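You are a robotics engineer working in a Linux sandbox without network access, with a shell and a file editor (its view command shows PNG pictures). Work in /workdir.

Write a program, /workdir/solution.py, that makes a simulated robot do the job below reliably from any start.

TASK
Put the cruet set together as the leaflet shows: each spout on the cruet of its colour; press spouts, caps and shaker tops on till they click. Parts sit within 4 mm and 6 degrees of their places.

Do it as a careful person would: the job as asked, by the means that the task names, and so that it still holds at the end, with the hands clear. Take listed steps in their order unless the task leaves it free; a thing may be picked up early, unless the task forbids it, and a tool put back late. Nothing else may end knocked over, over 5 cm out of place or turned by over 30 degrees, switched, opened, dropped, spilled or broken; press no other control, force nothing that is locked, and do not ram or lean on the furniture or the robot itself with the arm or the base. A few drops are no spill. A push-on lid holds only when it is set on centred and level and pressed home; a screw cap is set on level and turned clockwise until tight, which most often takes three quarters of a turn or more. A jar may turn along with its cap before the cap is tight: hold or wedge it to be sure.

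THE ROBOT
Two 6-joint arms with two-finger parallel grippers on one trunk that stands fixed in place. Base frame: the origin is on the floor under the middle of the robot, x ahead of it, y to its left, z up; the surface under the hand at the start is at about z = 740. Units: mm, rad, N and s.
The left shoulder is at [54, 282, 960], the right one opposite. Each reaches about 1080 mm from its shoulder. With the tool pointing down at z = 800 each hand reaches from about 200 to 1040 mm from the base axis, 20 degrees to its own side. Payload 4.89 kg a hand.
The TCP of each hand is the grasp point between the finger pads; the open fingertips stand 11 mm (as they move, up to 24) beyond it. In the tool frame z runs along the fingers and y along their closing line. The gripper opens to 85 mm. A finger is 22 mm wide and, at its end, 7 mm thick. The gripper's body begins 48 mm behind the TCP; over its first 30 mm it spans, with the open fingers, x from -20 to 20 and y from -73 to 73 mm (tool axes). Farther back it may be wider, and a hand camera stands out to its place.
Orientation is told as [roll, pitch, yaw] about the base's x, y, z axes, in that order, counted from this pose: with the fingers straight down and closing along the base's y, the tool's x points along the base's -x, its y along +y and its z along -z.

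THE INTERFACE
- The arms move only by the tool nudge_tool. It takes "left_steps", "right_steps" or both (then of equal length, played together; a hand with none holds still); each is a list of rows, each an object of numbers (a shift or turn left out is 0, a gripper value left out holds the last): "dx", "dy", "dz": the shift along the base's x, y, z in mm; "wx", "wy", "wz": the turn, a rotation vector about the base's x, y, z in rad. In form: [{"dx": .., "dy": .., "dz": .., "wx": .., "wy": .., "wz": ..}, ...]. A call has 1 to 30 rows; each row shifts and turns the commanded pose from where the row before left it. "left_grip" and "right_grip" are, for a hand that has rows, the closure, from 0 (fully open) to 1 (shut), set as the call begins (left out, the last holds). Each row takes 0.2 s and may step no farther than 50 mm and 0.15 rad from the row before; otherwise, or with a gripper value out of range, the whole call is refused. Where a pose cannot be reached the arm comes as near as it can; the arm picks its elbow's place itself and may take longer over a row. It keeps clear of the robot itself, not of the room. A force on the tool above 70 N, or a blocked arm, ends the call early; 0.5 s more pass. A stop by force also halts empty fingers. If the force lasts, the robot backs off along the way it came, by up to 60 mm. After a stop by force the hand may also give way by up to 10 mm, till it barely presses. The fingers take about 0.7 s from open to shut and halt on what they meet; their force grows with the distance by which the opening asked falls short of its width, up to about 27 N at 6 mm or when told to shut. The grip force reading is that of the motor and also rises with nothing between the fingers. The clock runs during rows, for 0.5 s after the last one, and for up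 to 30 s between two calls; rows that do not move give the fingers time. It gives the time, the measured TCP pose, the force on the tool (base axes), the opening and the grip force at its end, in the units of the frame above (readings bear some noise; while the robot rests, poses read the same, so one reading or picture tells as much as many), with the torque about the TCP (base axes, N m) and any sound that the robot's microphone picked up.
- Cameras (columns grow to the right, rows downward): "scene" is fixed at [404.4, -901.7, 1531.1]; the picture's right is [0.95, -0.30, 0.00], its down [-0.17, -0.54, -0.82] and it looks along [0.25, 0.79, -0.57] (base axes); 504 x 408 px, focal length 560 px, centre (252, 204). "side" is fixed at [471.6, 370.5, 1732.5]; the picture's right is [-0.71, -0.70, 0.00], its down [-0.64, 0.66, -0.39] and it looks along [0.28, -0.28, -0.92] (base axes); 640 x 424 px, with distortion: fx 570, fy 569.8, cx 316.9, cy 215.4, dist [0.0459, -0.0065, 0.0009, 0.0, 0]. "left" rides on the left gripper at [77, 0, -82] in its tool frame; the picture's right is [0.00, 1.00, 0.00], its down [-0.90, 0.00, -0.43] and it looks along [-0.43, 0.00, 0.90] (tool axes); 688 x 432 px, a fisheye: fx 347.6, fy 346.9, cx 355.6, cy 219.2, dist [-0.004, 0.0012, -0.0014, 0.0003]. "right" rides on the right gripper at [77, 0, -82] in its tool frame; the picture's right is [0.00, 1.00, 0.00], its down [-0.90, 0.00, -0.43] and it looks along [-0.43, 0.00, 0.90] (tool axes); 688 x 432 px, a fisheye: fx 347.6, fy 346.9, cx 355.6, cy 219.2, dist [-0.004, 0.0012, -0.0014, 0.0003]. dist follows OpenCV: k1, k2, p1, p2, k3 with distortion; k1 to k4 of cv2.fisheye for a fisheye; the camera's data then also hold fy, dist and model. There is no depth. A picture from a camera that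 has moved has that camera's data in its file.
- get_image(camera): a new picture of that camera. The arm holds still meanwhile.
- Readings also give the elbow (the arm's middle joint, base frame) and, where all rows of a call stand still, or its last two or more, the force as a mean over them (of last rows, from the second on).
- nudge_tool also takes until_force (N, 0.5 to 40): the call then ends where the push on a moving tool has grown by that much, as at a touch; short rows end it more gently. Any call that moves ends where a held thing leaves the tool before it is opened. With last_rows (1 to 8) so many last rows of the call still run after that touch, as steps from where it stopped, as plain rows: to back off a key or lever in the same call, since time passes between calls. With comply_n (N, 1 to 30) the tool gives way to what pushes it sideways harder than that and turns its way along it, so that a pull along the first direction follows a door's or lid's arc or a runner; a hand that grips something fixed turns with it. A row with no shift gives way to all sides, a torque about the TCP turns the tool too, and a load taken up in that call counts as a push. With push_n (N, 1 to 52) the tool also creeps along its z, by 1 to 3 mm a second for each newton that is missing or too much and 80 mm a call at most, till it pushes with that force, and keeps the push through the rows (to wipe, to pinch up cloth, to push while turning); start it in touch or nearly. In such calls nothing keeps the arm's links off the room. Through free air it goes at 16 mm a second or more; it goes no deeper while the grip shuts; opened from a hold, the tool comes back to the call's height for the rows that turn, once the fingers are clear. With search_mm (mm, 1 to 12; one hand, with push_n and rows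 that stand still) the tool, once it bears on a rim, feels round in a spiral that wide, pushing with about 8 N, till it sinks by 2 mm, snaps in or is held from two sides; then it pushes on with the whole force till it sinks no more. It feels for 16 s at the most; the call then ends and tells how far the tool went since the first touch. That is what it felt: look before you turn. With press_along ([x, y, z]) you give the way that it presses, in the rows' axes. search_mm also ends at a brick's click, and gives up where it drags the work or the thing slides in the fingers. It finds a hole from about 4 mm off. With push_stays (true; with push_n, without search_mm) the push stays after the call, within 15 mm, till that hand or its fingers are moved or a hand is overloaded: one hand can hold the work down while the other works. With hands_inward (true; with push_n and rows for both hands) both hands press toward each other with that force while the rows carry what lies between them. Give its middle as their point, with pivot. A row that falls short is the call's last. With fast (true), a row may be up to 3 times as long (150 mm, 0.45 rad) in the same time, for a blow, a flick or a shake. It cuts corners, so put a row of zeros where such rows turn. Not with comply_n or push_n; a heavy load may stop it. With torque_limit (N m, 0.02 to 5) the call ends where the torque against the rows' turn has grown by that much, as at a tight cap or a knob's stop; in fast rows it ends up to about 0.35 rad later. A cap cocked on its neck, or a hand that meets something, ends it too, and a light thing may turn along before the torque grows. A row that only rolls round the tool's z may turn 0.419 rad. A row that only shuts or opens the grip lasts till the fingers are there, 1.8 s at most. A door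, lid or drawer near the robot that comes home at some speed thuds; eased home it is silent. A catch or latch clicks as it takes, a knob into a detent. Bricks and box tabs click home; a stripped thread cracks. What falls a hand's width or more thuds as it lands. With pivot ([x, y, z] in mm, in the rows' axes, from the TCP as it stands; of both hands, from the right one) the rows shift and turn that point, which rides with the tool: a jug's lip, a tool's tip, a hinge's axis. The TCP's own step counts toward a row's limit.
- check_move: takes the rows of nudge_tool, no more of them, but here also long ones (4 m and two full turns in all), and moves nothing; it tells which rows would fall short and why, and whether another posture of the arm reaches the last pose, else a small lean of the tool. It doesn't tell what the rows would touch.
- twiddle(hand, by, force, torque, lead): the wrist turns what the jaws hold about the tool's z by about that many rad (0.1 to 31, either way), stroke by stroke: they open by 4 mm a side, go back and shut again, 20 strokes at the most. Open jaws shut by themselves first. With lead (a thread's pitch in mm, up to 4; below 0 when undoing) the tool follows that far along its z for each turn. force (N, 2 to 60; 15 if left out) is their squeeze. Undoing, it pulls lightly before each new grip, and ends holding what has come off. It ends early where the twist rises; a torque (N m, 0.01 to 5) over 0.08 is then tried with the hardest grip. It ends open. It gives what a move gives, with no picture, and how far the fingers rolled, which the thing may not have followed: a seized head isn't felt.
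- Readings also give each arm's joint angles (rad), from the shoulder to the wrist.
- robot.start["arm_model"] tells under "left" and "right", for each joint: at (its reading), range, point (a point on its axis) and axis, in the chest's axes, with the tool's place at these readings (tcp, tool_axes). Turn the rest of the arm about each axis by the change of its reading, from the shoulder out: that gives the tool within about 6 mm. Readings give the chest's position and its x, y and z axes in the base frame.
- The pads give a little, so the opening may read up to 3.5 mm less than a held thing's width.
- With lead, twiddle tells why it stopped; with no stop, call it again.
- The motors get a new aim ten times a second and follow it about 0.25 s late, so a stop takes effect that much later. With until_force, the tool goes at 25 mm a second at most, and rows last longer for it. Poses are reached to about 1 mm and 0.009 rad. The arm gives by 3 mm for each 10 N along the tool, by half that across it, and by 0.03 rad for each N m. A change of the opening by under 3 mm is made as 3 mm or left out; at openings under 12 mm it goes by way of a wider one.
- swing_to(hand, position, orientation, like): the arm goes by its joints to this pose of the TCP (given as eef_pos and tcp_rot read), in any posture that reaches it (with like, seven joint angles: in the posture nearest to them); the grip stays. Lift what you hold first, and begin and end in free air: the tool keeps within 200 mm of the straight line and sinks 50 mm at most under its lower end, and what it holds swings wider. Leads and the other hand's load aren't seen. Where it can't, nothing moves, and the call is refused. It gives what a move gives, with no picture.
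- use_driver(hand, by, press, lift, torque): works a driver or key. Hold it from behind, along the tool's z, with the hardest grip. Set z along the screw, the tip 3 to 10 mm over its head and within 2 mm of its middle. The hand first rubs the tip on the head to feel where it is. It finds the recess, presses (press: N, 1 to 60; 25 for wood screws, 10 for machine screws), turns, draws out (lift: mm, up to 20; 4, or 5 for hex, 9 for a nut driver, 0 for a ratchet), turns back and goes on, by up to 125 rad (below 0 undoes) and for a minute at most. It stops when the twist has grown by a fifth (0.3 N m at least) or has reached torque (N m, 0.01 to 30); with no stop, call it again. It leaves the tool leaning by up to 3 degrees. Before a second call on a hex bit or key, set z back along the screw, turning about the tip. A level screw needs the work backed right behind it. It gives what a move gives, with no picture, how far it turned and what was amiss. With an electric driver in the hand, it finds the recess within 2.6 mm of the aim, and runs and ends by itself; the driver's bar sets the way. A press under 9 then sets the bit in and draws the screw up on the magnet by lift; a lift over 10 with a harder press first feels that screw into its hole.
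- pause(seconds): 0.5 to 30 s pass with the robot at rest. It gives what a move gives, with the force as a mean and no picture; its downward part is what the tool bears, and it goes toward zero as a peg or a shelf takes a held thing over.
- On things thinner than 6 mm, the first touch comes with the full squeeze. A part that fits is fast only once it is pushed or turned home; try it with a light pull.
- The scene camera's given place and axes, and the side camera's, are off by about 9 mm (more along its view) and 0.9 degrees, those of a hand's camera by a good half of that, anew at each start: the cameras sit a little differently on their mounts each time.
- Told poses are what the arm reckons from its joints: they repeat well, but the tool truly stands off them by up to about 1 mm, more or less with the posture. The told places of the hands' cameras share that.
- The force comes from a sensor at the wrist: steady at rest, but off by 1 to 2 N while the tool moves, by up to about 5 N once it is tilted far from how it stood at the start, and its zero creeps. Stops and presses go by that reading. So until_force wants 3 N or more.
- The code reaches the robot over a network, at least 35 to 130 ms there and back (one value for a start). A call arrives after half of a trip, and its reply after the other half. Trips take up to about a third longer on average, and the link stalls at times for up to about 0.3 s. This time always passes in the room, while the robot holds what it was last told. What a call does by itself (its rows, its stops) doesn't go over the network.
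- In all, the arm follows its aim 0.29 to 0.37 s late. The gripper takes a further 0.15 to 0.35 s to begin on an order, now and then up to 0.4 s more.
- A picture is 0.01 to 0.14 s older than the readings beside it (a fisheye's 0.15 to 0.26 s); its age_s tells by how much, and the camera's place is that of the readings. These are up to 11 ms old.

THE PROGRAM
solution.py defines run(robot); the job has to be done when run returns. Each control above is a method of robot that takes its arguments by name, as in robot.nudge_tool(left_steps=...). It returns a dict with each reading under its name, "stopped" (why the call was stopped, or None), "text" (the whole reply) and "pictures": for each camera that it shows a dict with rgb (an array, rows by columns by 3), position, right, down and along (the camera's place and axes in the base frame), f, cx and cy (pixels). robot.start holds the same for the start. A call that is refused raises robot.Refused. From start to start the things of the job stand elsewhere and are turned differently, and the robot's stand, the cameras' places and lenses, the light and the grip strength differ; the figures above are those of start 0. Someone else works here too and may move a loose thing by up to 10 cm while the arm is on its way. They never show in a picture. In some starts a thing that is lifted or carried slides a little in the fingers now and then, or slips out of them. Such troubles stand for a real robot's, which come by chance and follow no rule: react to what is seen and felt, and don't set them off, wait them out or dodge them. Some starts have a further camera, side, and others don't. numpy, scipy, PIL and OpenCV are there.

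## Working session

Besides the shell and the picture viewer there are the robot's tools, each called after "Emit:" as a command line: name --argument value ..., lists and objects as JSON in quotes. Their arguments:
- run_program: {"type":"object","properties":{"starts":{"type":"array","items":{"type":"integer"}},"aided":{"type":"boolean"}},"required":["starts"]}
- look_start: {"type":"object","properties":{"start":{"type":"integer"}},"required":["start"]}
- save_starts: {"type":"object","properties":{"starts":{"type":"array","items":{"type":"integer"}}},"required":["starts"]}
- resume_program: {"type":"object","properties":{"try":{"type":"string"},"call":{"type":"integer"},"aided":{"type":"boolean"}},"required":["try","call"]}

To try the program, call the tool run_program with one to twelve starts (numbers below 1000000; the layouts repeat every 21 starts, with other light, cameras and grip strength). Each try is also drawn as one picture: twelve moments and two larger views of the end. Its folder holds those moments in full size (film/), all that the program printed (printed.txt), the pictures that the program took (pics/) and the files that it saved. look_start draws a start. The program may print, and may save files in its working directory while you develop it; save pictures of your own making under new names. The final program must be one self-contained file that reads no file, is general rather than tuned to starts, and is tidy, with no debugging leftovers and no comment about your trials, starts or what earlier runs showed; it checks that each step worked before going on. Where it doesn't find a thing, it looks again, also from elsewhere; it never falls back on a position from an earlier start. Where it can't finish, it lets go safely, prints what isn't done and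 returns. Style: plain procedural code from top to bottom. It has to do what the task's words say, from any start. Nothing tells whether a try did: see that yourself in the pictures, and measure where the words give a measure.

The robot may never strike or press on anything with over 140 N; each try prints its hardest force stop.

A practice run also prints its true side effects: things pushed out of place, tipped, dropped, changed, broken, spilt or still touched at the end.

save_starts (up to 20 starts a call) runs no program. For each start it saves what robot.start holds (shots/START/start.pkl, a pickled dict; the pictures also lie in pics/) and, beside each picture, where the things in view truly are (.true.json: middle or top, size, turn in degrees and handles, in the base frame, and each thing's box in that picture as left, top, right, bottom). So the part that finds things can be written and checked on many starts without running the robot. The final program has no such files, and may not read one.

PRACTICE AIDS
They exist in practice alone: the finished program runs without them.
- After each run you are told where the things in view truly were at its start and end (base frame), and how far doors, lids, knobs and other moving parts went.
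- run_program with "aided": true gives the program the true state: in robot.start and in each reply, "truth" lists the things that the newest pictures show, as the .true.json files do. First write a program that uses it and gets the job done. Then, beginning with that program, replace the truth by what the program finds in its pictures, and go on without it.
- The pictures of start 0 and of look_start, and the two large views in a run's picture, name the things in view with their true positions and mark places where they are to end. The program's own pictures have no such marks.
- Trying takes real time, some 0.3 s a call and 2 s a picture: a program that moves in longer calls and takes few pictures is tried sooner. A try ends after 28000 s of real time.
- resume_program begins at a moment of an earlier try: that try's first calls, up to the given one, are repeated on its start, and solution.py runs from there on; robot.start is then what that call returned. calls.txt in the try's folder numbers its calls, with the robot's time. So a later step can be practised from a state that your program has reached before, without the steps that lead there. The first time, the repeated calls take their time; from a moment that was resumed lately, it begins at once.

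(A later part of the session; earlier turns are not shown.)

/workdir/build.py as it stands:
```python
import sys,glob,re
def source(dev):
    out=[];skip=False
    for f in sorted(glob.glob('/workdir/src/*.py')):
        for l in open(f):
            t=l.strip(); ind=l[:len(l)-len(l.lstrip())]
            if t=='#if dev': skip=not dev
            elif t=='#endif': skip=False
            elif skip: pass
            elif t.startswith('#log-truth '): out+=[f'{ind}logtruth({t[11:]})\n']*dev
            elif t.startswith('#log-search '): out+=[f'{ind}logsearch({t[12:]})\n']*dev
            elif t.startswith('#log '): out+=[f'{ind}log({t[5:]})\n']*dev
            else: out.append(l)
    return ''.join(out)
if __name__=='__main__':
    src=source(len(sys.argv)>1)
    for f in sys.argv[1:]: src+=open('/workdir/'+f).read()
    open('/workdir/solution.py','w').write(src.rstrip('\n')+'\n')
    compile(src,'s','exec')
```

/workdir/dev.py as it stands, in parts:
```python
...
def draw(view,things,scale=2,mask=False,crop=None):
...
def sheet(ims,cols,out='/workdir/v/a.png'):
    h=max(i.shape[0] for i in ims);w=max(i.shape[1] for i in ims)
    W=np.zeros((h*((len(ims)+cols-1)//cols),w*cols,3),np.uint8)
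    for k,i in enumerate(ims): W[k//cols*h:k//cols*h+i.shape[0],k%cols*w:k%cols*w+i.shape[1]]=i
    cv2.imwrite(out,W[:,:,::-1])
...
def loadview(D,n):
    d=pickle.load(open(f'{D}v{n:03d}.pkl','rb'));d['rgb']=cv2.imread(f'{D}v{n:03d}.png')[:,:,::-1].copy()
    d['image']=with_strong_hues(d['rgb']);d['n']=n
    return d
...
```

```bash
cd /workdir; python3 summ.py 026; cat digest.py | head -30; grep -n "=====" runs/026_start81/log.txt; wc runs/026_start81/log.txt
```

```text
70 | 20 | long divider: picks 0.43,0.30 LOST resurvey; blue spout cap: picks 0.01,0.29 resurvey | The cruet set is put together.
73 | 20 | brown bottle: picks 0.27,0.31 LOST resurvey; blue spout: resurvey; blue spout cap: picks 0.02,0.45 resurvey | The cruet set is put together.
78 | 20 |  | The cruet set is put together.
79 | 20 |  | The cruet set is put together.
80 | 20 | long divider: touch 35.9,-0.1 | The cruet set is put together.
81 | 3 | short divider 2: touch  LOST resurvey | Not done: short divider 2, long divider, black bottle, white bottle, black shaker top, white shaker top, brown bottle, blue bottle, yellow bottle, red
82 | 20 | blue spout cap: picks 0.00,0.38 resurvey | The cruet set is put together.
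84 | 20 | red spout: picks 0.01,0.39 resurvey | The cruet set is put together.
import sys,re
# digest.py run start "step name" : compact log of one step
L=open(f'/workdir/runs/{sys.argv[1]}_start{sys.argv[2]}/log.txt').read().split('\n')
on=False;n=0;lim=int(sys.argv[4]) if len(sys.argv)>4 else 60
calls=len(sys.argv)>5
for l in L:
    if l.startswith('====='): on=l[6:]==sys.argv[3]
    if on and (calls or not l.startswith('  #') or 'VIEW' in l or 'heard' in l or ('stopped' in l and 'TOUCH' not in l)):
        l=re.sub(r'\s+',' ',l).replace('[ ','[').replace(' ]',']').replace('stand stand','stand')
        l=re.sub(r'^ #(\d+) VIEW (\d+)',r'v\2#\1',l)
        if not calls: l=re.sub(r'^(stand|SUPPORT \w+|PICK \w+) \[.*?\]',r'\1',l)
        print(l,end=' ' if l.startswith('v') else '\n'); n+=1
        if n>lim: break
55:===== short divider 1
77:===== short divider 2
352:===== end
  366  4954 30367 runs/026_start81/log.txt
```

View /workdir/runs/026_start81/film.png

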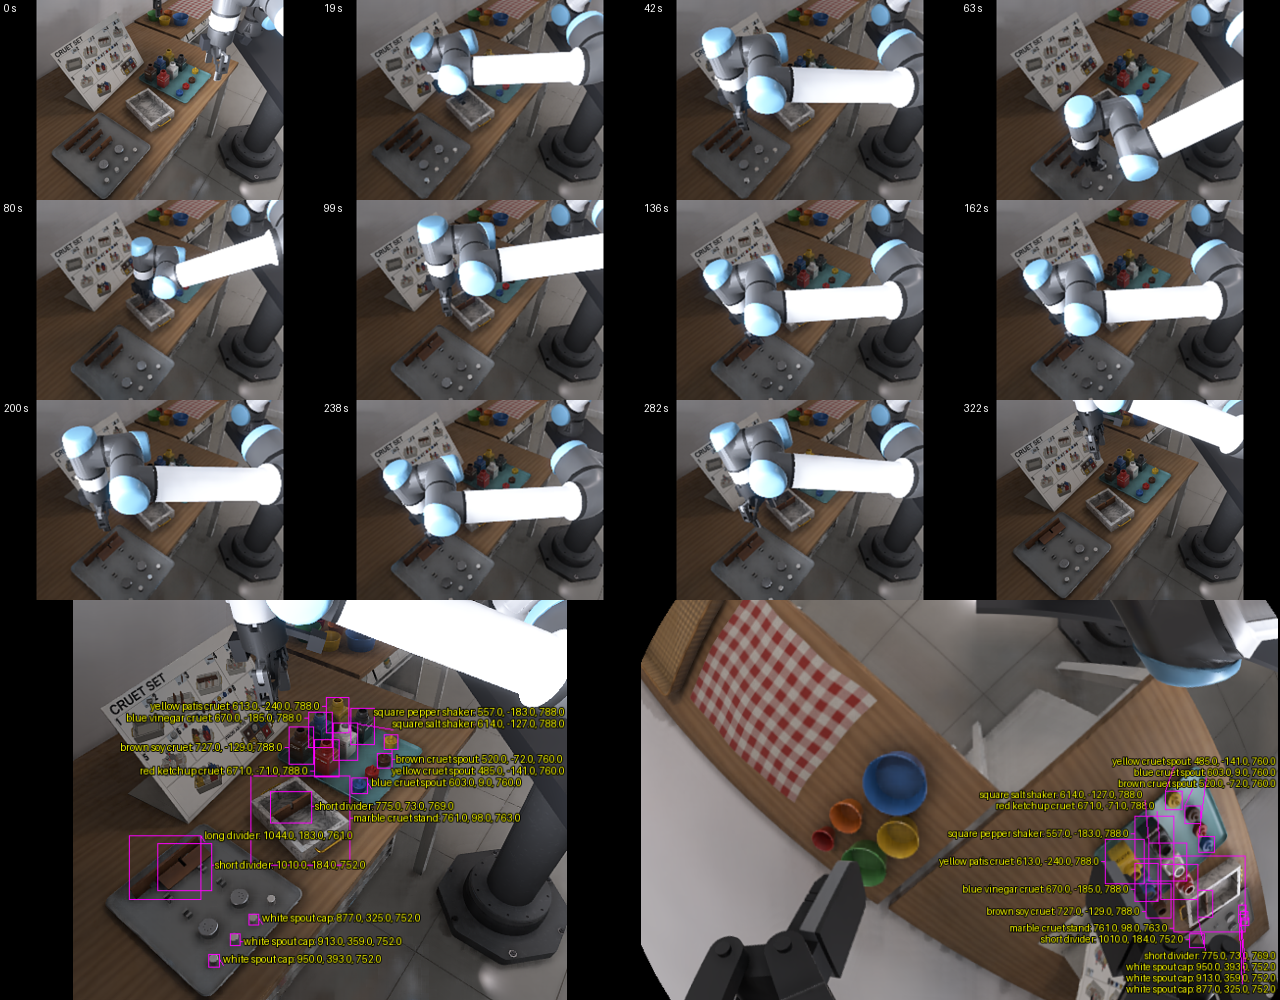

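```bash
cd /workdir && sed -n 55,200p runs/026_start81/log.txt | cut -c1-220
```

```text
===== short divider 1
PLAN {'yaw': 0.00, 'pitch': 0, 'along': 0, 'turn': 3.14, 'cost': 0.17}
  #30 t=63.2 n=10 d=[ 68.3 -71.3  13.1] {'left_grip': 0.74} p=[858.2,383.5,824.9] F=[0.6,0.3,0.3] w=22.7 
  #31 VIEW 12
PICK short [891.39 347.26 744.02] yaw 43.2 score 0.30 n 159 [-1.67  0.15  0.  ]
  #32 t=65.1 n=5 d=[ 33.1 -36.1 -14.3]  p=[890.7,346.9,810.3] F=[0.2,0.6,0.2] w=22.7 
  #33 t=66.9 n=5 d=[  0.4   0.2 -20.9] {'until_force': 8} p=[891.9,348.2,789.5] F=[0.3,-0.1,0.2] w=22.7 
  #34 t=68.4 n=1 d=[0. 0. 0.] {'left_grip': 1.0} p=[892.0,348.1,789.5] F=[0.5,-0.1,0.3] w=5.9 
  #35 t=69.7 n=3 d=[ 0.  0. 14.]  p=[891.6,347.9,803.5] F=[-0.2,-0.2,-0.9] w=5.9 
  #36 t=73.3 n=14 d=[ -99.7 -263.9   42.1]  p=[792.2,83.7,845.7] F=[0.4,0.2,-0.2] w=5.9 
  #37 VIEW 13
HELD 0.42 n 81 [ 0.71 -0.01 -0.18] yaw -0.51
  #38 t=75.0 n=4 d=[-16.6  -9.9   0.1]  p=[776.2,74.1,845.8] F=[0.7,0.2,-0.2] w=5.9 
  #39 VIEW 14
stand stand [761.19  97.63 740.02] yaw 120.7 score 0.45 n 561 [0.33 0.03 0.  ]
  #40 t=76.9 n=5 d=[-0.1 -0.2 -9.1]  p=[775.6,73.7,836.3] F=[0.3,0.2,0.0] w=5.9 
  #41 t=80.3 n=13 d=[  0.1   0.  -43.8] {'until_force': 4} p=[775.8,73.7,797.6] F=[0.1,0.0,1.0] w=5.9 stopped in row 13: TOUCH
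TOUCH short divider 1 -0.1 [ 0.04 -0.03 -0.08]
  #42 t=81.6 n=1 d=[0. 0. 0.] {'left_grip': 0.84} p=[775.8,73.7,797.5] F=[0.0,-0.1,0.5] w=14.0 
  #43 t=83.5 n=6 d=[ 0.  0. 48.]  p=[775.4,74.0,845.7] F=[0.3,0.3,-0.5] w=14.0 
  #44 VIEW 15
RESULT short [774.63  73.04 752.02] yaw 30.6 score 0.27 n 136 [-0.86 -0.52  0.  ]
===== short divider 2
PLAN {'yaw': 0.00, 'pitch': 0, 'along': 0, 'turn': 3.14, 'cost': 0.11}
  #45 t=87.0 n=13 d=[120.8 270.4 -21.2] {'left_grip': 0.74} p=[896.4,343.9,824.5] F=[0.3,0.1,-0.6] w=21.9 
  #46 VIEW 16
PICK short [929.03 307.36 744.02] yaw 43.1 score 0.30 n 158 [-1.85 -0.74  0.  ]
  #47 t=89.1 n=5 d=[ 32.7 -36.7 -14. ]  p=[929.1,307.5,810.2] F=[0.0,0.5,-0.3] w=21.9 
  #48 t=90.8 n=5 d=[ -0.   -0.1 -20.9] {'until_force': 8} p=[929.1,307.1,789.4] F=[0.1,-0.1,-0.4] w=21.9 
  #49 t=92.4 n=1 d=[0. 0. 0.] {'left_grip': 1.0} p=[929.0,307.1,789.5] F=[0.1,0.1,-0.4] w=5.9 
  #50 t=93.7 n=3 d=[ 0.  0. 14.]  p=[929.0,307.1,803.2] F=[0.0,-0.2,-1.0] w=5.9 
LOST short [850.6 223.8 891.6]
  #51 t=97.0 n=13 d=[-167.2 -176.8   42.1]  p=[850.6,223.8,891.6] F=[0.4,0.2,-0.4] w=0.0 
  #52 t=99.5 n=9 d=[-8.4  0.7 61.6] {'left_grip': 0.0} p=[841.4,224.7,953.4] F=[0.1,0.2,-0.9] w=85.3 
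  #53 VIEW 17
  #54 t=102.6 n=11 d=[39.2 31.8 -4.7] {'left_grip': 0.0} p=[880.9,256.4,948.0] F=[-0.1,0.1,-0.2] w=85.3 
  #55 VIEW 18
TRAY grey tray [891.91 346.12 740.02] yaw 43.5 score 0.51 n 440 [-0.62 -1.49  0.  ]
LOOSE None long [969.75 265.22 744.02] yaw 43.2 score 0.32 n 282 tilt 0 [ 0.35 -0.22 -0.33]
LOOSE None top [824.7  360.11 744.02] yaw 0.0 score 0.26 n 145 tilt 0 [0.   0.05 0.12]
LOOSE None top [882.05 414.39 744.02] yaw 0.0 score 0.19 n 109 tilt 0 [0.   0.05 0.26]
LOOSE None cap [799.12 407.22 744.02] yaw 0.0 score 0.44 n 65 tilt 0 [0.02 0.   0.71]
LOOSE None cap [764.03 374.63 744.02] yaw 0.0 score 0.37 n 65 tilt 0 [0.02 0.01 0.73]
LOOSE None cap [835.81 443.34 744.02] yaw 0.0 score 0.34 n 65 tilt 0 [0.02 0.01 0.74]
LOOSE None cap [872.04 477.71 744.02] yaw 0.0 score 0.33 n 65 tilt 0 [ 0.03 -0.    0.67]
  fallen? short [922.93 280.07 749.54] yaw 41.4 score 0.38 n 493 tilt 82 [ 0.39 -0.25 -0.31] True
  fallen? short [944.44 255.07 758.67] yaw -138.3 score 0.32 n 437 tilt 110 [ 0.39 -0.25 -0.34] True
  fallen? short [930.93 240.96 764.44] yaw 41.9 score 0.13 n 388 tilt 2 [ 0.37 -0.23 -0.44] True
  fallen? short [948.71 248.64 744.63] yaw 44.1 score 0.21 n 364 tilt 5 [ 0.38 -0.26 -0.3 ] False
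  fallen? short [922.98 278.65 746.67] yaw 41.8 score 0.40 n 436 tilt 70 [ 0.39 -0.25 -0.31] True
  fallen? short [945.18 244.68 743.66] yaw 44.1 score 0.22 n 369 tilt 5 [ 0.38 -0.25 -0.29] False
  #56 t=111.7 n=10 d=[  5.2  24.4 -72.3] {'left_grip': 0.0} p=[885.9,280.6,876.0] F=[0.2,0.1,-0.3] w=85.3 
  #57 VIEW 19
  #58 t=114.8 n=11 d=[39.4 -5.   0. ] {'left_grip': 0.0} p=[925.4,276.2,876.2] F=[-0.7,-0.2,-0.2] w=85.3 
  #59 VIEW 20
  #60 t=118.8 n=16 d=[ -0.4 -17.8  -0.1] {'left_grip': 0.0} p=[925.0,258.1,876.3] F=[1.1,0.2,-0.5] w=85.3 
  #61 VIEW 21
  fallen? short [922.84 279.47 746.92] yaw 41.3 score 0.42 n 676 tilt 70 [ 0.38 -0.26 -0.28] True
  fallen? short [922.84 279.33 746.75] yaw 41.4 score 0.43 n 676 tilt 69 [ 0.38 -0.26 -0.28] True
  fallen? short [934.32 246.24 763.29] yaw 33.7 score 0.09 n 573 tilt 12 [ 0.23 -0.16 -0.32] True
  fallen? short [949.23 246.07 743.58] yaw -136.9 score 0.07 n 520 tilt 1 [ 0.38 -0.28 -0.26] False
  fallen? short [922.83 279.32 746.76] yaw 41.4 score 0.43 n 676 tilt 69 [ 0.38 -0.26 -0.28] True
  fallen? short [950.8  244.18 743.64] yaw -136.9 score 0.15 n 496 tilt 5 [ 0.38 -0.27 -0.26] False
FALLEN short [922.98 278.65 746.67] yaw 41.8 score 0.40 n 436 -> ('short [922.83 279.32 746.76] yaw 41.4 score 0.43 n 676', 'middle', array([933.38, 267.43, 752.79]), 'tilt 69')
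SURVEYED [850.6 223.8 740. ] []
RESCUE (array([927.92, 274.  , 775.29]), array([-0.36,  0.01,  0.72]), {'pitch': 0.0, 'width': 34, 'wide': 54, 'cost': 12.34})
  #62 t=124.5 n=14 d=[-9.6 25.3 83.8] {'left_grip': 0.0} p=[915.4,283.2,959.9] F=[0.4,0.2,-0.3] w=85.3 
  #63 VIEW 22
  #64 t=127.6 n=11 d=[-52.5  26.9  -4.5] {'left_grip': 0.0} p=[862.9,309.8,955.3] F=[0.1,-0.1,-0.2] w=85.3 
  #65 VIEW 23
TRAY grey tray [891.63 346.84 740.02] yaw 43.2 score 0.52 n 379 [-0.28  0.72  0.  ]
LOOSE None long [968.78 265.28 744.02] yaw 43.2 score 0.35 n 272 tilt 0 [ 0.35 -0.22 -0.33]
LOOSE None top [823.76 360.76 744.02] yaw 0.0 score 0.37 n 128 tilt 0 [0.   0.05 0.12]
LOOSE None top [882.51 415.42 744.02] yaw 0.0 score 0.19 n 143 tilt 0 [0.   0.05 0.26]
LOOSE None cap [836.61 442.1  744.02] yaw 0.0 score 0.34 n 65 tilt 0 [0.02 0.01 0.74]
LOOSE None cap [799.69 407.72 744.02] yaw 0.0 score 0.32 n 65 tilt 0 [0.02 0.   0.71]
LOOSE None cap [763.4  373.44 744.02] yaw 0.0 score 0.32 n 65 tilt 0 [0.02 0.01 0.73]
LOOSE None cap [872.39 477.36 744.02] yaw 0.0 score 0.28 n 65 tilt 0 [ 0.03 -0.    0.67]
  fallen? short [921.91 279.39 749.82] yaw 41.6 score 0.41 n 490 tilt 82 [ 0.38 -0.25 -0.28] True
  fallen? short [922.05 278.94 748.06] yaw 41.6 score 0.41 n 493 tilt 74 [ 0.37 -0.25 -0.27] True
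  fallen? short [926.46 277.24 743.37] yaw 41.6 score 0.14 n 328 tilt 14 [ 0.38 -0.28 -0.18] True
  fallen? short [947.23 247.44 746.08] yaw 42.2 score 0.18 n 377 tilt 2 [ 0.38 -0.28 -0.29] False
  fallen? short [922.08 278.92 747.96] yaw 41.6 score 0.41 n 493 tilt 74 [ 0.37 -0.25 -0.27] True
  fallen? short [926.35 270.25 722.37] yaw 40.6 score 0.14 n 244 tilt 15 [ 0.38 -0.29 -0.18] False
  #66 t=136.4 n=7 d=[ 22.5 -29.2 -79.3] {'left_grip': 0.0} p=[885.1,280.8,876.0] F=[0.2,0.2,0.1] w=85.3 
  #67 VIEW 24
  #68 t=139.5 n=11 d=[39.4 -5.1  0. ] {'left_grip': 0.0} p=[924.3,275.8,876.0] F=[0.0,-0.1,0.0] w=85.3 
  #69 VIEW 25
  #70 t=143.6 n=16 d=[ -0.2 -17.6   0. ] {'left_grip': 0.0} p=[924.1,257.4,875.9] F=[0.3,0.4,-1.2] w=85.3 
  #71 VIEW 26
  fallen? short [922.51 279.21 747.29] yaw 41.3 score 0.42 n 676 tilt 70 [ 0.38 -0.26 -0.28] True
  fallen? short [943.83 255.56 759.42] yaw -138.7 score 0.36 n 678 tilt 111 [ 0.39 -0.25 -0.29] True
  fallen? short [935.43 246.69 762.7 ] yaw 33.6 score 0.09 n 571 tilt 12 [ 0.23 -0.16 -0.33] True
  fallen? short [945.43 243.26 744.12] yaw 43.0 score 0.07 n 524 tilt 0 [ 0.39 -0.29 -0.24] False
  fallen? short [922.49 279.06 747.19] yaw 41.3 score 0.42 n 676 tilt 69 [ 0.39 -0.25 -0.28] True
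  fallen? short [948.88 246.56 744.22] yaw 43.2 score 0.07 n 492 tilt 1 [ 0.39 -0.28 -0.25] False
FALLEN short [922.05 278.94 748.06] yaw 41.6 score 0.41 n 493 -> ('short [922.51 279.21 747.29] yaw 41.3 score 0.42 n 676', 'middle', array([933.11, 267.28, 753.13]), 'tilt 70')
SURVEYED [922.83 279.32 746.76] []
RESCUE (array([921.69, 268.86, 777.14]), array([ 0.36,  0.27, -2.32]), {'pitch': 0.0, 'width': 34, 'wide': 54, 'cost': 12.75})
  #72 t=150.2 n=18 d=[-6.2 28.7 84.5] {'left_grip': 0.0} p=[918.1,286.3,959.7] F=[-0.2,-0.2,-0.7] w=85.3 
  #73 VIEW 27
  #74 t=153.3 n=11 d=[-66.8   6.6  -4.1] {'left_grip': 0.0} p=[851.8,292.7,956.3] F=[0.5,0.2,-0.2] w=85.3 
  #75 VIEW 28
TRAY grey tray [891.77 347.6  740.02] yaw 42.9 score 0.51 n 358 [0.14 0.76 0.  ]
LOOSE None long [968.66 265.71 744.02] yaw 43.1 score 0.37 n 272 tilt 0 [ 0.35 -0.22 -0.33]
LOOSE None top [823.81 359.71 744.02] yaw 0.0 score 0.42 n 142 tilt 0 [0.   0.05 0.12]
LOOSE None top [882.1  414.33 744.02] yaw 0.0 score 0.28 n 144 tilt 0 [0.   0.05 0.26]
LOOSE None cap [799.55 408.03 744.02] yaw 0.0 score 0.33 n 65 tilt 0 [0.02 0.   0.71]
LOOSE None cap [763.33 373.99 744.02] yaw 0.0 score 0.33 n 65 tilt 0 [0.02 0.01 0.73]
LOOSE None cap [835.59 442.4  744.02] yaw 0.0 score 0.29 n 65 tilt 0 [0.02 0.01 0.74]
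LOOSE None cap [871.87 476.32 744.02] yaw 0.0 score 0.28 n 65 tilt 0 [ 0.03 -0.    0.67]
  fallen? short [921.68 279.44 748.72] yaw 41.6 score 0.37 n 490 tilt 80 [ 0.37 -0.24 -0.26] True
  fallen? short [921.99 279.   747.04] yaw 41.6 score 0.40 n 493 tilt 74 [ 0.37 -0.24 -0.26] True
  fallen? short [940.03 248.82 760.44] yaw 39.4 score 0.17 n 384 tilt 7 [ 0.36 -0.28 -0.29] True
  fallen? short [930.06 280.62 744.64] yaw 42.1 score 0.10 n 305 tilt 17 [ 0.38 -0.26 -0.16] True
  fallen? short [922.   278.98 747.03] yaw 41.6 score 0.41 n 493 tilt 74 [ 0.37 -0.24 -0.26] True
  fallen? short [929.81 278.59 740.37] yaw 41.6 score 0.12 n 248 tilt 17 [ 0.37 -0.26 -0.16] True
  #76 t=161.9 n=5 d=[ 33.8 -12.  -80.2] {'left_grip': 0.0} p=[885.3,281.0,876.2] F=[-0.4,0.0,-0.4] w=85.3 
  #77 VIEW 29
  #78 t=164.9 n=11 d=[39.2 -5.2 -0.1] {'left_grip': 0.0} p=[925.1,275.1,875.8] F=[-0.5,-0.1,-0.1] w=85.3 
  #79 VIEW 30
  #80 t=169.0 n=16 d=[ -0.7 -17.1   0.1] {'left_grip': 0.0} p=[923.7,258.2,875.5] F=[0.6,0.7,-0.7] w=85.3 
  #81 VIEW 31
  fallen? short [922.53 279.36 747.14] yaw 41.4 score 0.39 n 676 tilt 70 [ 0.39 -0.25 -0.28] True
  fallen? short [922.52 279.23 746.97] yaw 41.4 score 0.40 n 676 tilt 69 [ 0.39 -0.26 -0.28] True
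  fallen? short [934.24 246.16 763.3 ] yaw 33.7 score 0.07 n 570 tilt 12 [ 0.24 -0.16 -0.34] True
  fallen? short [945.36 242.59 744.26] yaw 43.0 score 0.08 n 462 tilt 1 [ 0.38 -0.28 -0.26] False
  fallen? short [922.52 279.23 746.96] yaw 41.4 score 0.40 n 676 tilt 69 [ 0.39 -0.26 -0.28] True
  fallen? short [948.18 240.7  744.07] yaw 43.3 score 0.10 n 462 tilt 7 [ 0.39 -0.28 -0.27] False
FALLEN short [922.   278.98 747.03] yaw 41.6 score 0.41 n 493 -> ('short [922.52 279.23 746.96] yaw 41.4 score 0.40 n 676', 'middle', array([933.1 , 267.37, 753.01]), 'tilt 69')
SURVEYED [922.51 279.21 747.29] []
RESCUE (array([921.24, 269.2 , 777.33]), array([ 0.38,  0.27, -2.31]), {'pitch': 0.0, 'width': 34, 'wide': 54, 'cost': 13.10})
  #82 t=176.4 n=22 d=[-1.9 29.5 84.4] {'left_grip': 0.0} p=[921.8,288.3,959.5] F=[0.2,0.2,-0.7] w=85.3 
  #83 VIEW 32
  #84 t=179.5 n=11 d=[-66.  -15.2  -4.1] {'left_grip': 0.0} p=[855.2,273.6,955.3] F=[0.9,0.3,-0.6] w=85.3 
  #85 VIEW 33
TRAY grey tray [891.69 346.22 740.02] yaw 43.0 score 0.47 n 484 [-0.08 -1.38  0.  ]
LOOSE None long [968.7  266.05 744.02] yaw 43.1 score 0.34 n 270 tilt 0 [ 0.35 -0.22 -0.33]
LOOSE None top [824.6  360.98 744.02] yaw 0.0 score 0.44 n 142 tilt 0 [0.   0.05 0.12]
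LOOSE None top [882.03 414.68 744.02] yaw 0.0 score 0.25 n 144 tilt 0 [0.   0.05 0.26]
LOOSE None cap [799.62 409.14 744.02] yaw 0.0 score 0.44 n 65 tilt 0 [0.02 0.   0.71]
LOOSE None cap [763.22 375.11 744.02] yaw 0.0 score 0.42 n 65 tilt 0 [0.02 0.01 0.73]
LOOSE None cap [872.1  476.75 744.02] yaw 0.0 score 0.31 n 65 tilt 0 [ 0.03 -0.    0.67]
LOOSE None cap [835.68 442.24 744.02] yaw 0.0 score 0.29 n 65 tilt 0 [0.02 0.01 0.74]
  fallen? short [921.21 280.17 750.43] yaw 41.4 score 0.37 n 492 tilt 82 [ 0.36 -0.23 -0.25] True
  fallen? short [921.42 279.88 749.32] yaw 41.3 score 0.37 n 494 tilt 78 [ 0.35 -0.23 -0.25] True
```

```bash
cd /workdir && ls runs/026_start81 | head -20; ls runs/026_start81/pics | head -40; grep -n RESCUE runs/026_start81/log.txt; cat hooks.py | head -80; cat dev.py
```

```text
calls.txt
film
film.png
log.txt
pics
printed.txt
solution.py
v001.pkl
v001.png
v002.pkl
v002.png
v003.pkl
v003.png
v004.pkl
v004.png
v005.pkl
v005.png
v006.pkl
v006.png
v007.pkl
000_left.json
000_left.png
000_right.json
000_right.png
000_scene.json
000_scene.png
000_side.json
000_side.png
004_left.json
004_left.png
006_left.json
006_left.png
009_left.json
009_left.png
011_left.json
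011_left.png
014_left.json
014_left.png
016_left.json
016_left.png
019_left.json
019_left.png
021_left.json
021_left.png
024_left.json
024_left.png
027_left.json
027_left.png
029_left.json
029_left.png
039_left.json
039_left.png
047_left.json
047_left.png
050_left.json
050_left.png
056_left.json
056_left.png
059_left.json
059_left.png
120:RESCUE (array([927.92, 274.  , 775.29]), array([-0.36,  0.01,  0.72]), {'pitch': 0.0, 'width': 34, 'wide': 54, 'cost': 12.34})
153:RESCUE (array([921.69, 268.86, 777.14]), array([ 0.36,  0.27, -2.32]), {'pitch': 0.0, 'width': 34, 'wide': 54, 'cost': 12.75})
186:RESCUE (array([921.24, 269.2 , 777.33]), array([ 0.38,  0.27, -2.31]), {'pitch': 0.0, 'width': 34, 'wide': 54, 'cost': 13.10})
219:RESCUE (array([928.14, 274.23, 775.3 ]), array([-0.36,  0.01,  0.72]), {'pitch': 0.0, 'width': 34, 'wide': 54, 'cost': 12.40})
252:RESCUE (array([921.97, 268.96, 777.02]), array([-0.36, -0.27,  0.82]), {'pitch': 0.0, 'width': 34, 'wide': 54, 'cost': 12.56})
285:RESCUE (array([927.93, 273.7 , 775.23]), array([ 0.36, -0.01, -2.42]), {'pitch': 0.0, 'width': 34, 'wide': 54, 'cost': 12.67})
318:RESCUE (array([921.29, 269.25, 777.32]), array([ 0.38,  0.27, -2.31]), {'pitch': 0.0, 'width': 34, 'wide': 54, 'cost': 13.03})
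351:RESCUE (array([921.41, 269.28, 777.29]), array([-0.37, -0.27,  0.83]), {'pitch': 0.0, 'width': 34, 'wide': 54, 'cost': 12.93})

# ---- DEV HOOKS
import pickle as _pk, time as _tm, copy as _cp
np.set_printoptions(precision=2,suppress=True,linewidth=250)
_LOG=open('log.txt','w'); _N={'v':0,'c':0}
def log(*a): print(re_.sub(r'np.float\d+\(([^)]*)\)',lambda m:'%.2f'%float(m[1]),' '.join(map(str,a))),file=_LOG,flush=True)
import re as re_
def _snap(): return {k:v for k,v in state.items() if k not in('robot','reply')}
_send=send
def send(rows,**o):
    ok=_send(rows,**o); r=state['reply']; h=state['hand']; _N['c']+=(len(rows)+29)//30
    extra=[l for l in r['text'].split('\n') if not l.startswith(('t:','left_','right_','chest','left joints','right joints','stops so far'))]
    ex=' | '.join(extra).replace("the force on the tool changed by as much as was asked; the commanded pose now lies on the row's line, as far along as the tool got",'TOUCH').replace(' (left hand)','')
    d=np.sum(rows,0); o={k:round(v,2) if isinstance(v,float) else v for k,v in o.items()}
    log(f"  #{_N['c']} {'R ' if h=='right' else ''}t={r['t']} n={len(rows)} d={np.round(d[:3],1)} {o if o else ''} p={r[h+'_eef_pos']} F={r[h+'_wrist_force']} w={r[h+'_gripper_width']} {ex}".replace(', ',','))
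    return ok
_look=look
def look():
    v=_look(); _N['v']+=1; _N['c']+=1
    d={k:x for k,x in v.items() if k not in('image','rgb','clear')}; d['mount']=state['mount']; d['truth']=state['reply'].get('truth'); d['state']=_snap(); d['call']=_N['c']
    _pk.dump(d,open(f"v{_N['v']:03d}.pkl",'wb')); cv2.imwrite(f"v{_N['v']:03d}.png",v['rgb'][:,:,::-1])
    v['n']=_N['v']
    log(f"  #{_N['c']} VIEW {_N['v']}")
    return v
def logtruth(step):
    h=state['held']
    if h:
        p,ax=measured_pose(); e=dict(h,place=p+ax@h['place'],axes=ax@h['axes'])
        for t in state['reply'].get('truth',[]):
            if np.linalg.norm(np.array(t['centre'])-middle_of(e))<11: log('   TRUTH',t['name'],t['centre'],t['yaw'],'tilt',t['tilt'],'off',ax.T@(t['centre']-middle_of(e)))
def show(f): return f"{f['shape']} {f['place']} yaw {np.degrees(yaw_of(f['axes'])):.1f} score {f['score']:.2f} n {f.get('count')}"
def _truth(shape,p):
    keys={'short':'short','long':'long','cap':'spout cap','spout':'cruet spout','top':'shaker top'}
    return [(t['name'][:12],t['centre'],t['tilt']) for t in state['reply'].get('truth',[]) if (keys[shape] in t['name'] if shape in keys else t['name'].endswith(('cruet','shaker'))) and (t['tilt']>3 or apart(t['centre'],p)<60)]
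def logsearch(kind,place): log('SURVEYED',place,_truth(kind[0],place))
import glob,pickle,json,os,numpy as np,cv2
from build import source as _src
def source(): return _src(True)
def log(*a): print(*a)
G={'__name__':'sol'}
G['log']=lambda *a: VERB[0] and print(*a)
VERB=[True]
G['logsearch']=G['logtruth']=lambda *a: None
G['show']=lambda f: f"{f['shape']} {f['place']} yaw {np.degrees(G['yaw_of'](f['axes'])):.1f} score {f['score']:.2f} n {f.get('count')}"
exec(compile(source(),'sol','exec'),G)
globals().update({k:v for k,v in G.items() if not k.startswith('__')})
state['mount']=np.zeros(6)
def oldview(f):
    p=pickle.load(open(f,'rb'));l=p['last']
    return make_view({k:v for k,v in p.items() if k not in('last','reply')},l['left_eef_pos'],l['left_gripper_width'])
def draw(view,things,scale=2,mask=False,crop=None):
    im=cv2.resize(view['rgb'],None,fx=scale,fy=scale,interpolation=cv2.INTER_CUBIC)
    if mask:
        m=cv2.resize(clear_mask(view),None,fx=scale,fy=scale)>.5
        cs,_=cv2.findContours(m.astype(np.uint8),cv2.RETR_LIST,cv2.CHAIN_APPROX_NONE);cv2.drawContours(im,cs,-1,(0,255,0),1)
    for t in things:
        pts,_=outline(view,t,t.get('others',()))
        for u in project(view,t['place']+pts@t['axes'].T): cv2.circle(im,tuple(np.round(((u+.5)*scale-.5)*16).astype(int)),14,(255,0,255),-1,cv2.LINE_AA,4)
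    if crop is not None:
        c=np.round(project(view,crop[0])*scale).astype(int);h=crop[1]*scale
        im=cv2.getRectSubPix(im,(2*h,2*h),(float(c[0]),float(c[1])))
    return im
def sheet(ims,cols,out='/workdir/v/a.png'):
    h=max(i.shape[0] for i in ims);w=max(i.shape[1] for i in ims)
    W=np.zeros((h*((len(ims)+cols-1)//cols),w*cols,3),np.uint8)
    for k,i in enumerate(ims): W[k//cols*h:k//cols*h+i.shape[0],k%cols*w:k%cols*w+i.shape[1]]=i
    cv2.imwrite(out,W[:,:,::-1])
def lastrun(start=None): return sorted(glob.glob('/workdir/runs/*_start'+('*' if start is None else str(start))))[-1]+'/'
def loadview(D,n):
    d=pickle.load(open(f'{D}v{n:03d}.pkl','rb'));d['rgb']=cv2.imread(f'{D}v{n:03d}.png')[:,:,::-1].copy()
    d['image']=with_strong_hues(d['rgb']);d['n']=n
    return d
np.set_printoptions(precision=2,suppress=True,linewidth=170)

def shot(k,cam):
    s=pickle.load(open(f'/workdir/shots/{k}/start.pkl','rb'))
    return make_view(s['pictures'][cam],s[cam+'_eef_pos'],85.2)
SH={'stand':'stand','short':'short','long':'long','spout cap':'cap','spout':'spout','cruet':'bottle','shaker':'bottle'}
def shape_of(name): return [v for k,v in SH.items() if k in name][0]
def truths(k):
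    T={}
    for f in glob.glob(f'/workdir/shots/{k}/pics/*.true.json'):
        for t in json.load(open(f))['things']: T[(t['name'],tuple(t['centre']))]=thing(shape_of(t['name']),[*t['centre'][:2],t['foot_top_z'][0]],spin(np.radians(t['yaw'])),name=t['name'])
    return list(T.values())
```

```bash
cd /workdir && cat > t20.py <<'E'
from dev import *
D='/workdir/runs/026_start81/'
ims=[]
for n in (19,20,21):
    v=loadview(D,n)
    ims.append(draw(v,[],2,crop=(np.array([933,267,753.]),130)))
sheet(ims,3)
E
python3 t20.py
```

```text
(no output)
```

View /workdir/v/a.png

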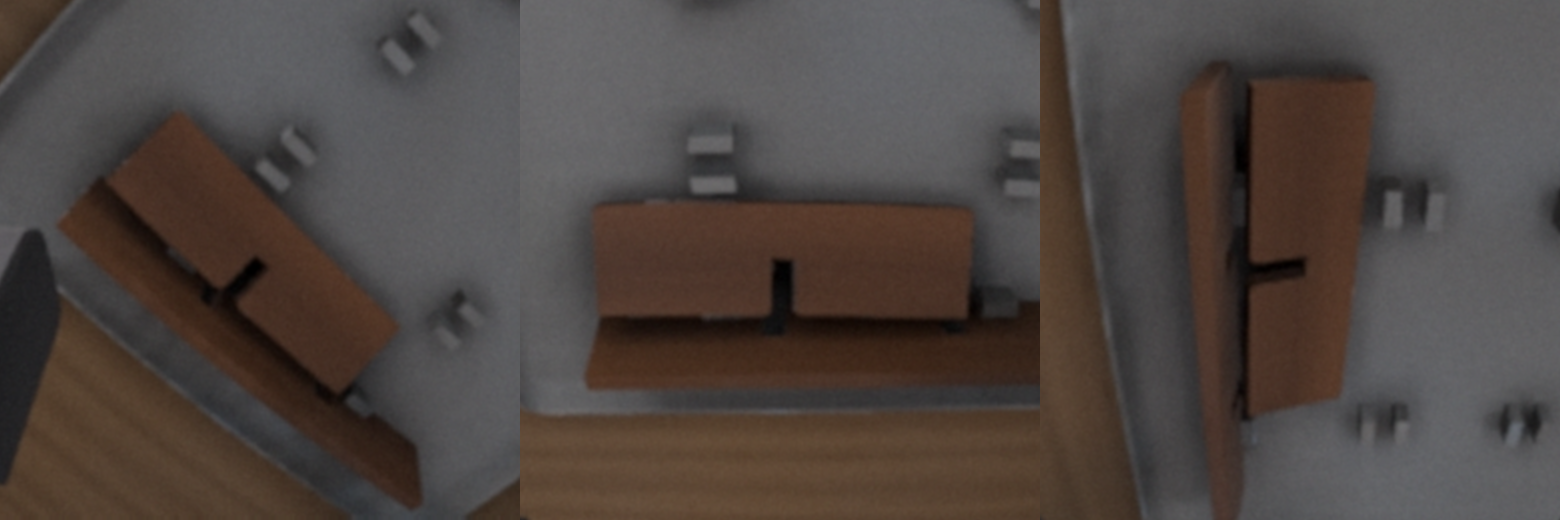

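```bash
cd /workdir && cp -r src src_0026 && cat ed.py && grep -n "def plan_rescue" -A 36 src/e_hands.py && grep -n "def stand_up" -A 28 src/e_hands.py && cat exp5.py && cat exp7.py && sed -n 55,70p runs/026_start81/calls.txt | cut -c1-150
```

```text
def sub(f,*pairs):
    f='/workdir/src/'+f; s=open(f).read()
    for a,b in pairs:
        assert s.count(a)==1,(f,a,s.count(a))
        s=s.replace(a,b)
    open(f,'w').write(s)
def between(f,a,b,new):
    f='/workdir/src/'+f; s=open(f).read(); i=s.index(a); j=s.index(b,i) if b else len(s)
    open(f,'w').write(s[:i]+new+s[j:])
254:def plan_rescue(part):
255-    """Chooses a hold on a fallen part, and the pitch at which it will stand, or else lie in a better place."""
256-    shape = part['shape']
257-    _, top, _, half, _ = SOLIDS[shape][0]
258-    width = top if shape in DIVIDERS else 2 * half
259-    holds = [(tool_axes(0, 0, side * np.pi / 2) @ spin(flip) @ turn([0, pitch, 0]), 0.0, 0.0)
260-             for side in (1, -1) for flip in (0, np.pi) for pitch in (0, 0.3, -0.3)] if shape in DIVIDERS else []
261-    for angle in np.arange(-3.15, 3.1, 0.15) if not holds else []:
262-        pitch = np.clip(angle, -0.6, 1.1)
263-        stands = abs(angle - pitch) < (0.45 if shape in LIDS else 0.15)
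264-        pitch = pitch if stands else angle - np.sign(angle) * np.pi / 2
265-        if -0.61 < pitch < 1.11:
266-            holds += [(tool_axes(twist, angle), pitch, 0.5 * pitch ** 2 + (2 * abs(angle - pitch) if stands else 4))
267-                      for twist in np.arange(0, 2 * np.pi - 0.01, PERIOD[shape] or np.pi / 12)]
268-    middle = part['place'] + (17 if shape in DIVIDERS else 0.6 * top) * part['axes'][:, 2]
269-    floor = on_floor(middle)[2]
270-    others, best = known(part) + [state['easel']], dict(cost=np.inf)
271-    for hold, pitch, cost in holds:
272-        axes = part['axes'] @ hold
273-        tips = middle + (6 if shape in LIDS else 10) * axes[:, 2]
274-        too_low = max(0, floor + 0.5 + np.abs(axes[2, :2]) @ [11.5, width / 2 + 8] - tips[2])
275-        place = tips - (fingertip(width) + too_low / max(0.3, -axes[2, 2])) * axes[:, 2]
276-        cost += 4 * (1 + axes[2, 2]) + 30 * axes[2, 1] ** 2
277-        if axes[2, 2] < -0.35 and cost < best['cost'] and reachable(place, axes) and reachable(place + 50 * UP, axes):
278-            for wide in (width + 20, width + 10):
279-                room = room_for(hand_points(wide), place, axes, others)
280-                total = cost + max(0, 3 - room) ** 2 / 4 + 5 / (wide - width)
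281-                if total < best['cost']:
282-                    best = dict(place=place, axes=axes, pitch=pitch, width=width, wide=wide, cost=total)
283-    return best
284-
285-
286-def change_to_faces():
287-    """The right hand holds the divider by its end while the left one changes its hold from the edges to the faces."""
288-    held, first, second = state['held'], tool_axes(0, 0, np.pi / 4), tool_axes(np.pi / 2, -np.pi / 4)
289-    inward, top = second[:, 2], -second[:, 0]
290-    flat = max((first @ turn([0, -np.pi / 2, 0]) @ spin(yaw) for yaw in (0, np.pi)),
320:def stand_up(part):
321-    """Takes a fallen part and sets it down on a free spot: upright, or turned as far as one hold allows."""
322-    plan = plan_rescue(part)
323-    forget(part)
324-    #log 'RESCUE', plan['cost'] < 99 and (plan['place'], angles_of(plan['place'], plan['axes']), {k: round(v, 2) for k, v in plan.items() if np.ndim(v) == 0})
325-    if plan['cost'] > 12:
326-        return
327-    place, axes = plan['place'], plan['axes']
328-    if travel(at_height(place, rims_of(part)[:, 2].max() + 45), axes, clear_height() + 40, **grip(plan['wide'])):
329-        move((place, axes), step=8, until_force=7)
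330-        set_opening(0)
331-        if abs(opening() - plan['width']) < 5:
332-            offset = axes.T @ (part['place'] - measured_pose()[0])
333-            offset[1] -= (axes.T @ (middle_of(part) - measured_pose()[0]))[1]
334-            state['held'] = dict(part, place=offset, axes=axes.T @ part['axes'])
335-        else:
336-            set_opening(plan['wide'])
337-    shift(30 * UP, step=10)
338-    if state['held'] and part['shape'] in DIVIDERS:
339-        change_to_faces()
340-    if state['held']:
341-        set_down(plan['pitch'])
342-
343-
344-# ---------------------------------------------------------------- putting parts in
345-
346-def press(force, lowest):
347-    """Presses down harder and harder, till a click, this force or this height, then eases off."""
348-    idle = reading('wrist_force')[2]

def restore(path):
    d=_pk.load(open(path,'rb')); state.update(d['state'])
def run(robot):
    state.update(robot=robot,reply=robot.start)
    restore('/workdir/runs/013_start47/v020.pkl')
    step=STEPS[2]; depth=34
    h0=dict(state['held']); 
    for dx,dy,dyaw in ((1.3,0,0),(-1.3,0,0),(0,1.3,0),(0,-1.1,0),(2,0,0),(-2,0,0),(1.2,1.2,0),(-1.2,-1,0),(0,2,0),(0,0,.015),(1,0,-.015),(0,1,.012)):
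        seat=aim_at_seat(step,False)
        s=dict(seat,place=seat['place']+seat['axes']@[dx,dy,0],axes=seat['axes']@spin(dyaw))
        place,axes=tool_for(s)
        move((place+43*UP,axes),(place+39*UP,axes),step=15,still=2)
        move((place+36*UP,axes),(place+20*UP,axes),step=3.5,until_force=4)
        a=reading('eef_pos')[2]-place[2]; b=c=None
        if a>25:
            level=place+(min(a,depth)-2)*UP
            move((level,axes),*[(level+r*heading(t),axes) for r in (1.1,1.9) for t in np.arange(0,6.2,np.pi/4)],(level,axes),step=3)
            f=reading('wrist_force')
            move((place+20*UP,axes),step=3.5,until_force=4)
            b=reading('eef_pos')[2]-place[2]
            move((place-5*UP,axes),step=3.5,until_force=6)
            c=reading('eef_pos')[2]-place[2]
            log('TRY',dx,dy,dyaw,np.array([a,b,c]),f); logtruth(step)
        else: log('TRY',dx,dy,dyaw,'in at once')
        move((at_height(state['place'],place[2]+depth+10),axes),step=12)
        level_on_rim(step)
    look()

# practice harness: opens the fingers on the way to the seat at the first try of some steps
_pick=pick_up; _DROPPED=set()
def pick_up(part,plan):
    ok=_pick(part,plan); step=state['cur']
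    if ok and step['name'] not in _DROPPED and step['name'] in DROPS:
        _DROPPED.add(step['name'])
        h=clear_height(); f=DROPS[step['name']]; seat=seat_for(step,support_of(step))
        goal=state['place']+f*(seat['place']-state['place'])
        travel(drawn_in(at_height(goal,h),state['axes']),state['axes'],h)
        held=state['held']; state['held']=None; p=reading('eef_pos')
        shift(at_height(seat['place']-p,0)*0.15,**grip(GRIPS[step['shape']][1]+6)); send([np.zeros(6)]*3)
        state['last seen']=at_height(reading('eef_pos'),TABLE); log('DROP',round(f,2),p)
        return False
    return ok
_do=do_step
def do_step(step):
    state['cur']=step
    if step['name'] not in ONLY: return True
    if step['on']!='stand' and step['on'] not in [p['name'] for p in state['seated']]: return True
    if not _do(step): log('FAILED',step['name'])
    return True
DROPS={'black shaker top':0.5,'white shaker top':0.3,'red spout':0.7,'red spout cap':0.45,'blue spout':0.55,'blue spout cap':0.7}
ONLY=list(DROPS)+['short divider 1','short divider 2','long divider','black bottle','white bottle','blue bottle','red bottle']
55 102.6 s nudge_tool
56 102.7 s get_image
57 111.7 s nudge_tool
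58 111.8 s get_image
59 114.8 s nudge_tool
60 114.9 s get_image
61 118.8 s nudge_tool
62 118.9 s get_image
63 124.5 s nudge_tool
64 124.7 s get_image
65 127.6 s nudge_tool
66 127.7 s get_image
67 136.4 s nudge_tool
68 136.5 s get_image
69 139.5 s nudge_tool
70 139.6 s get_image
```

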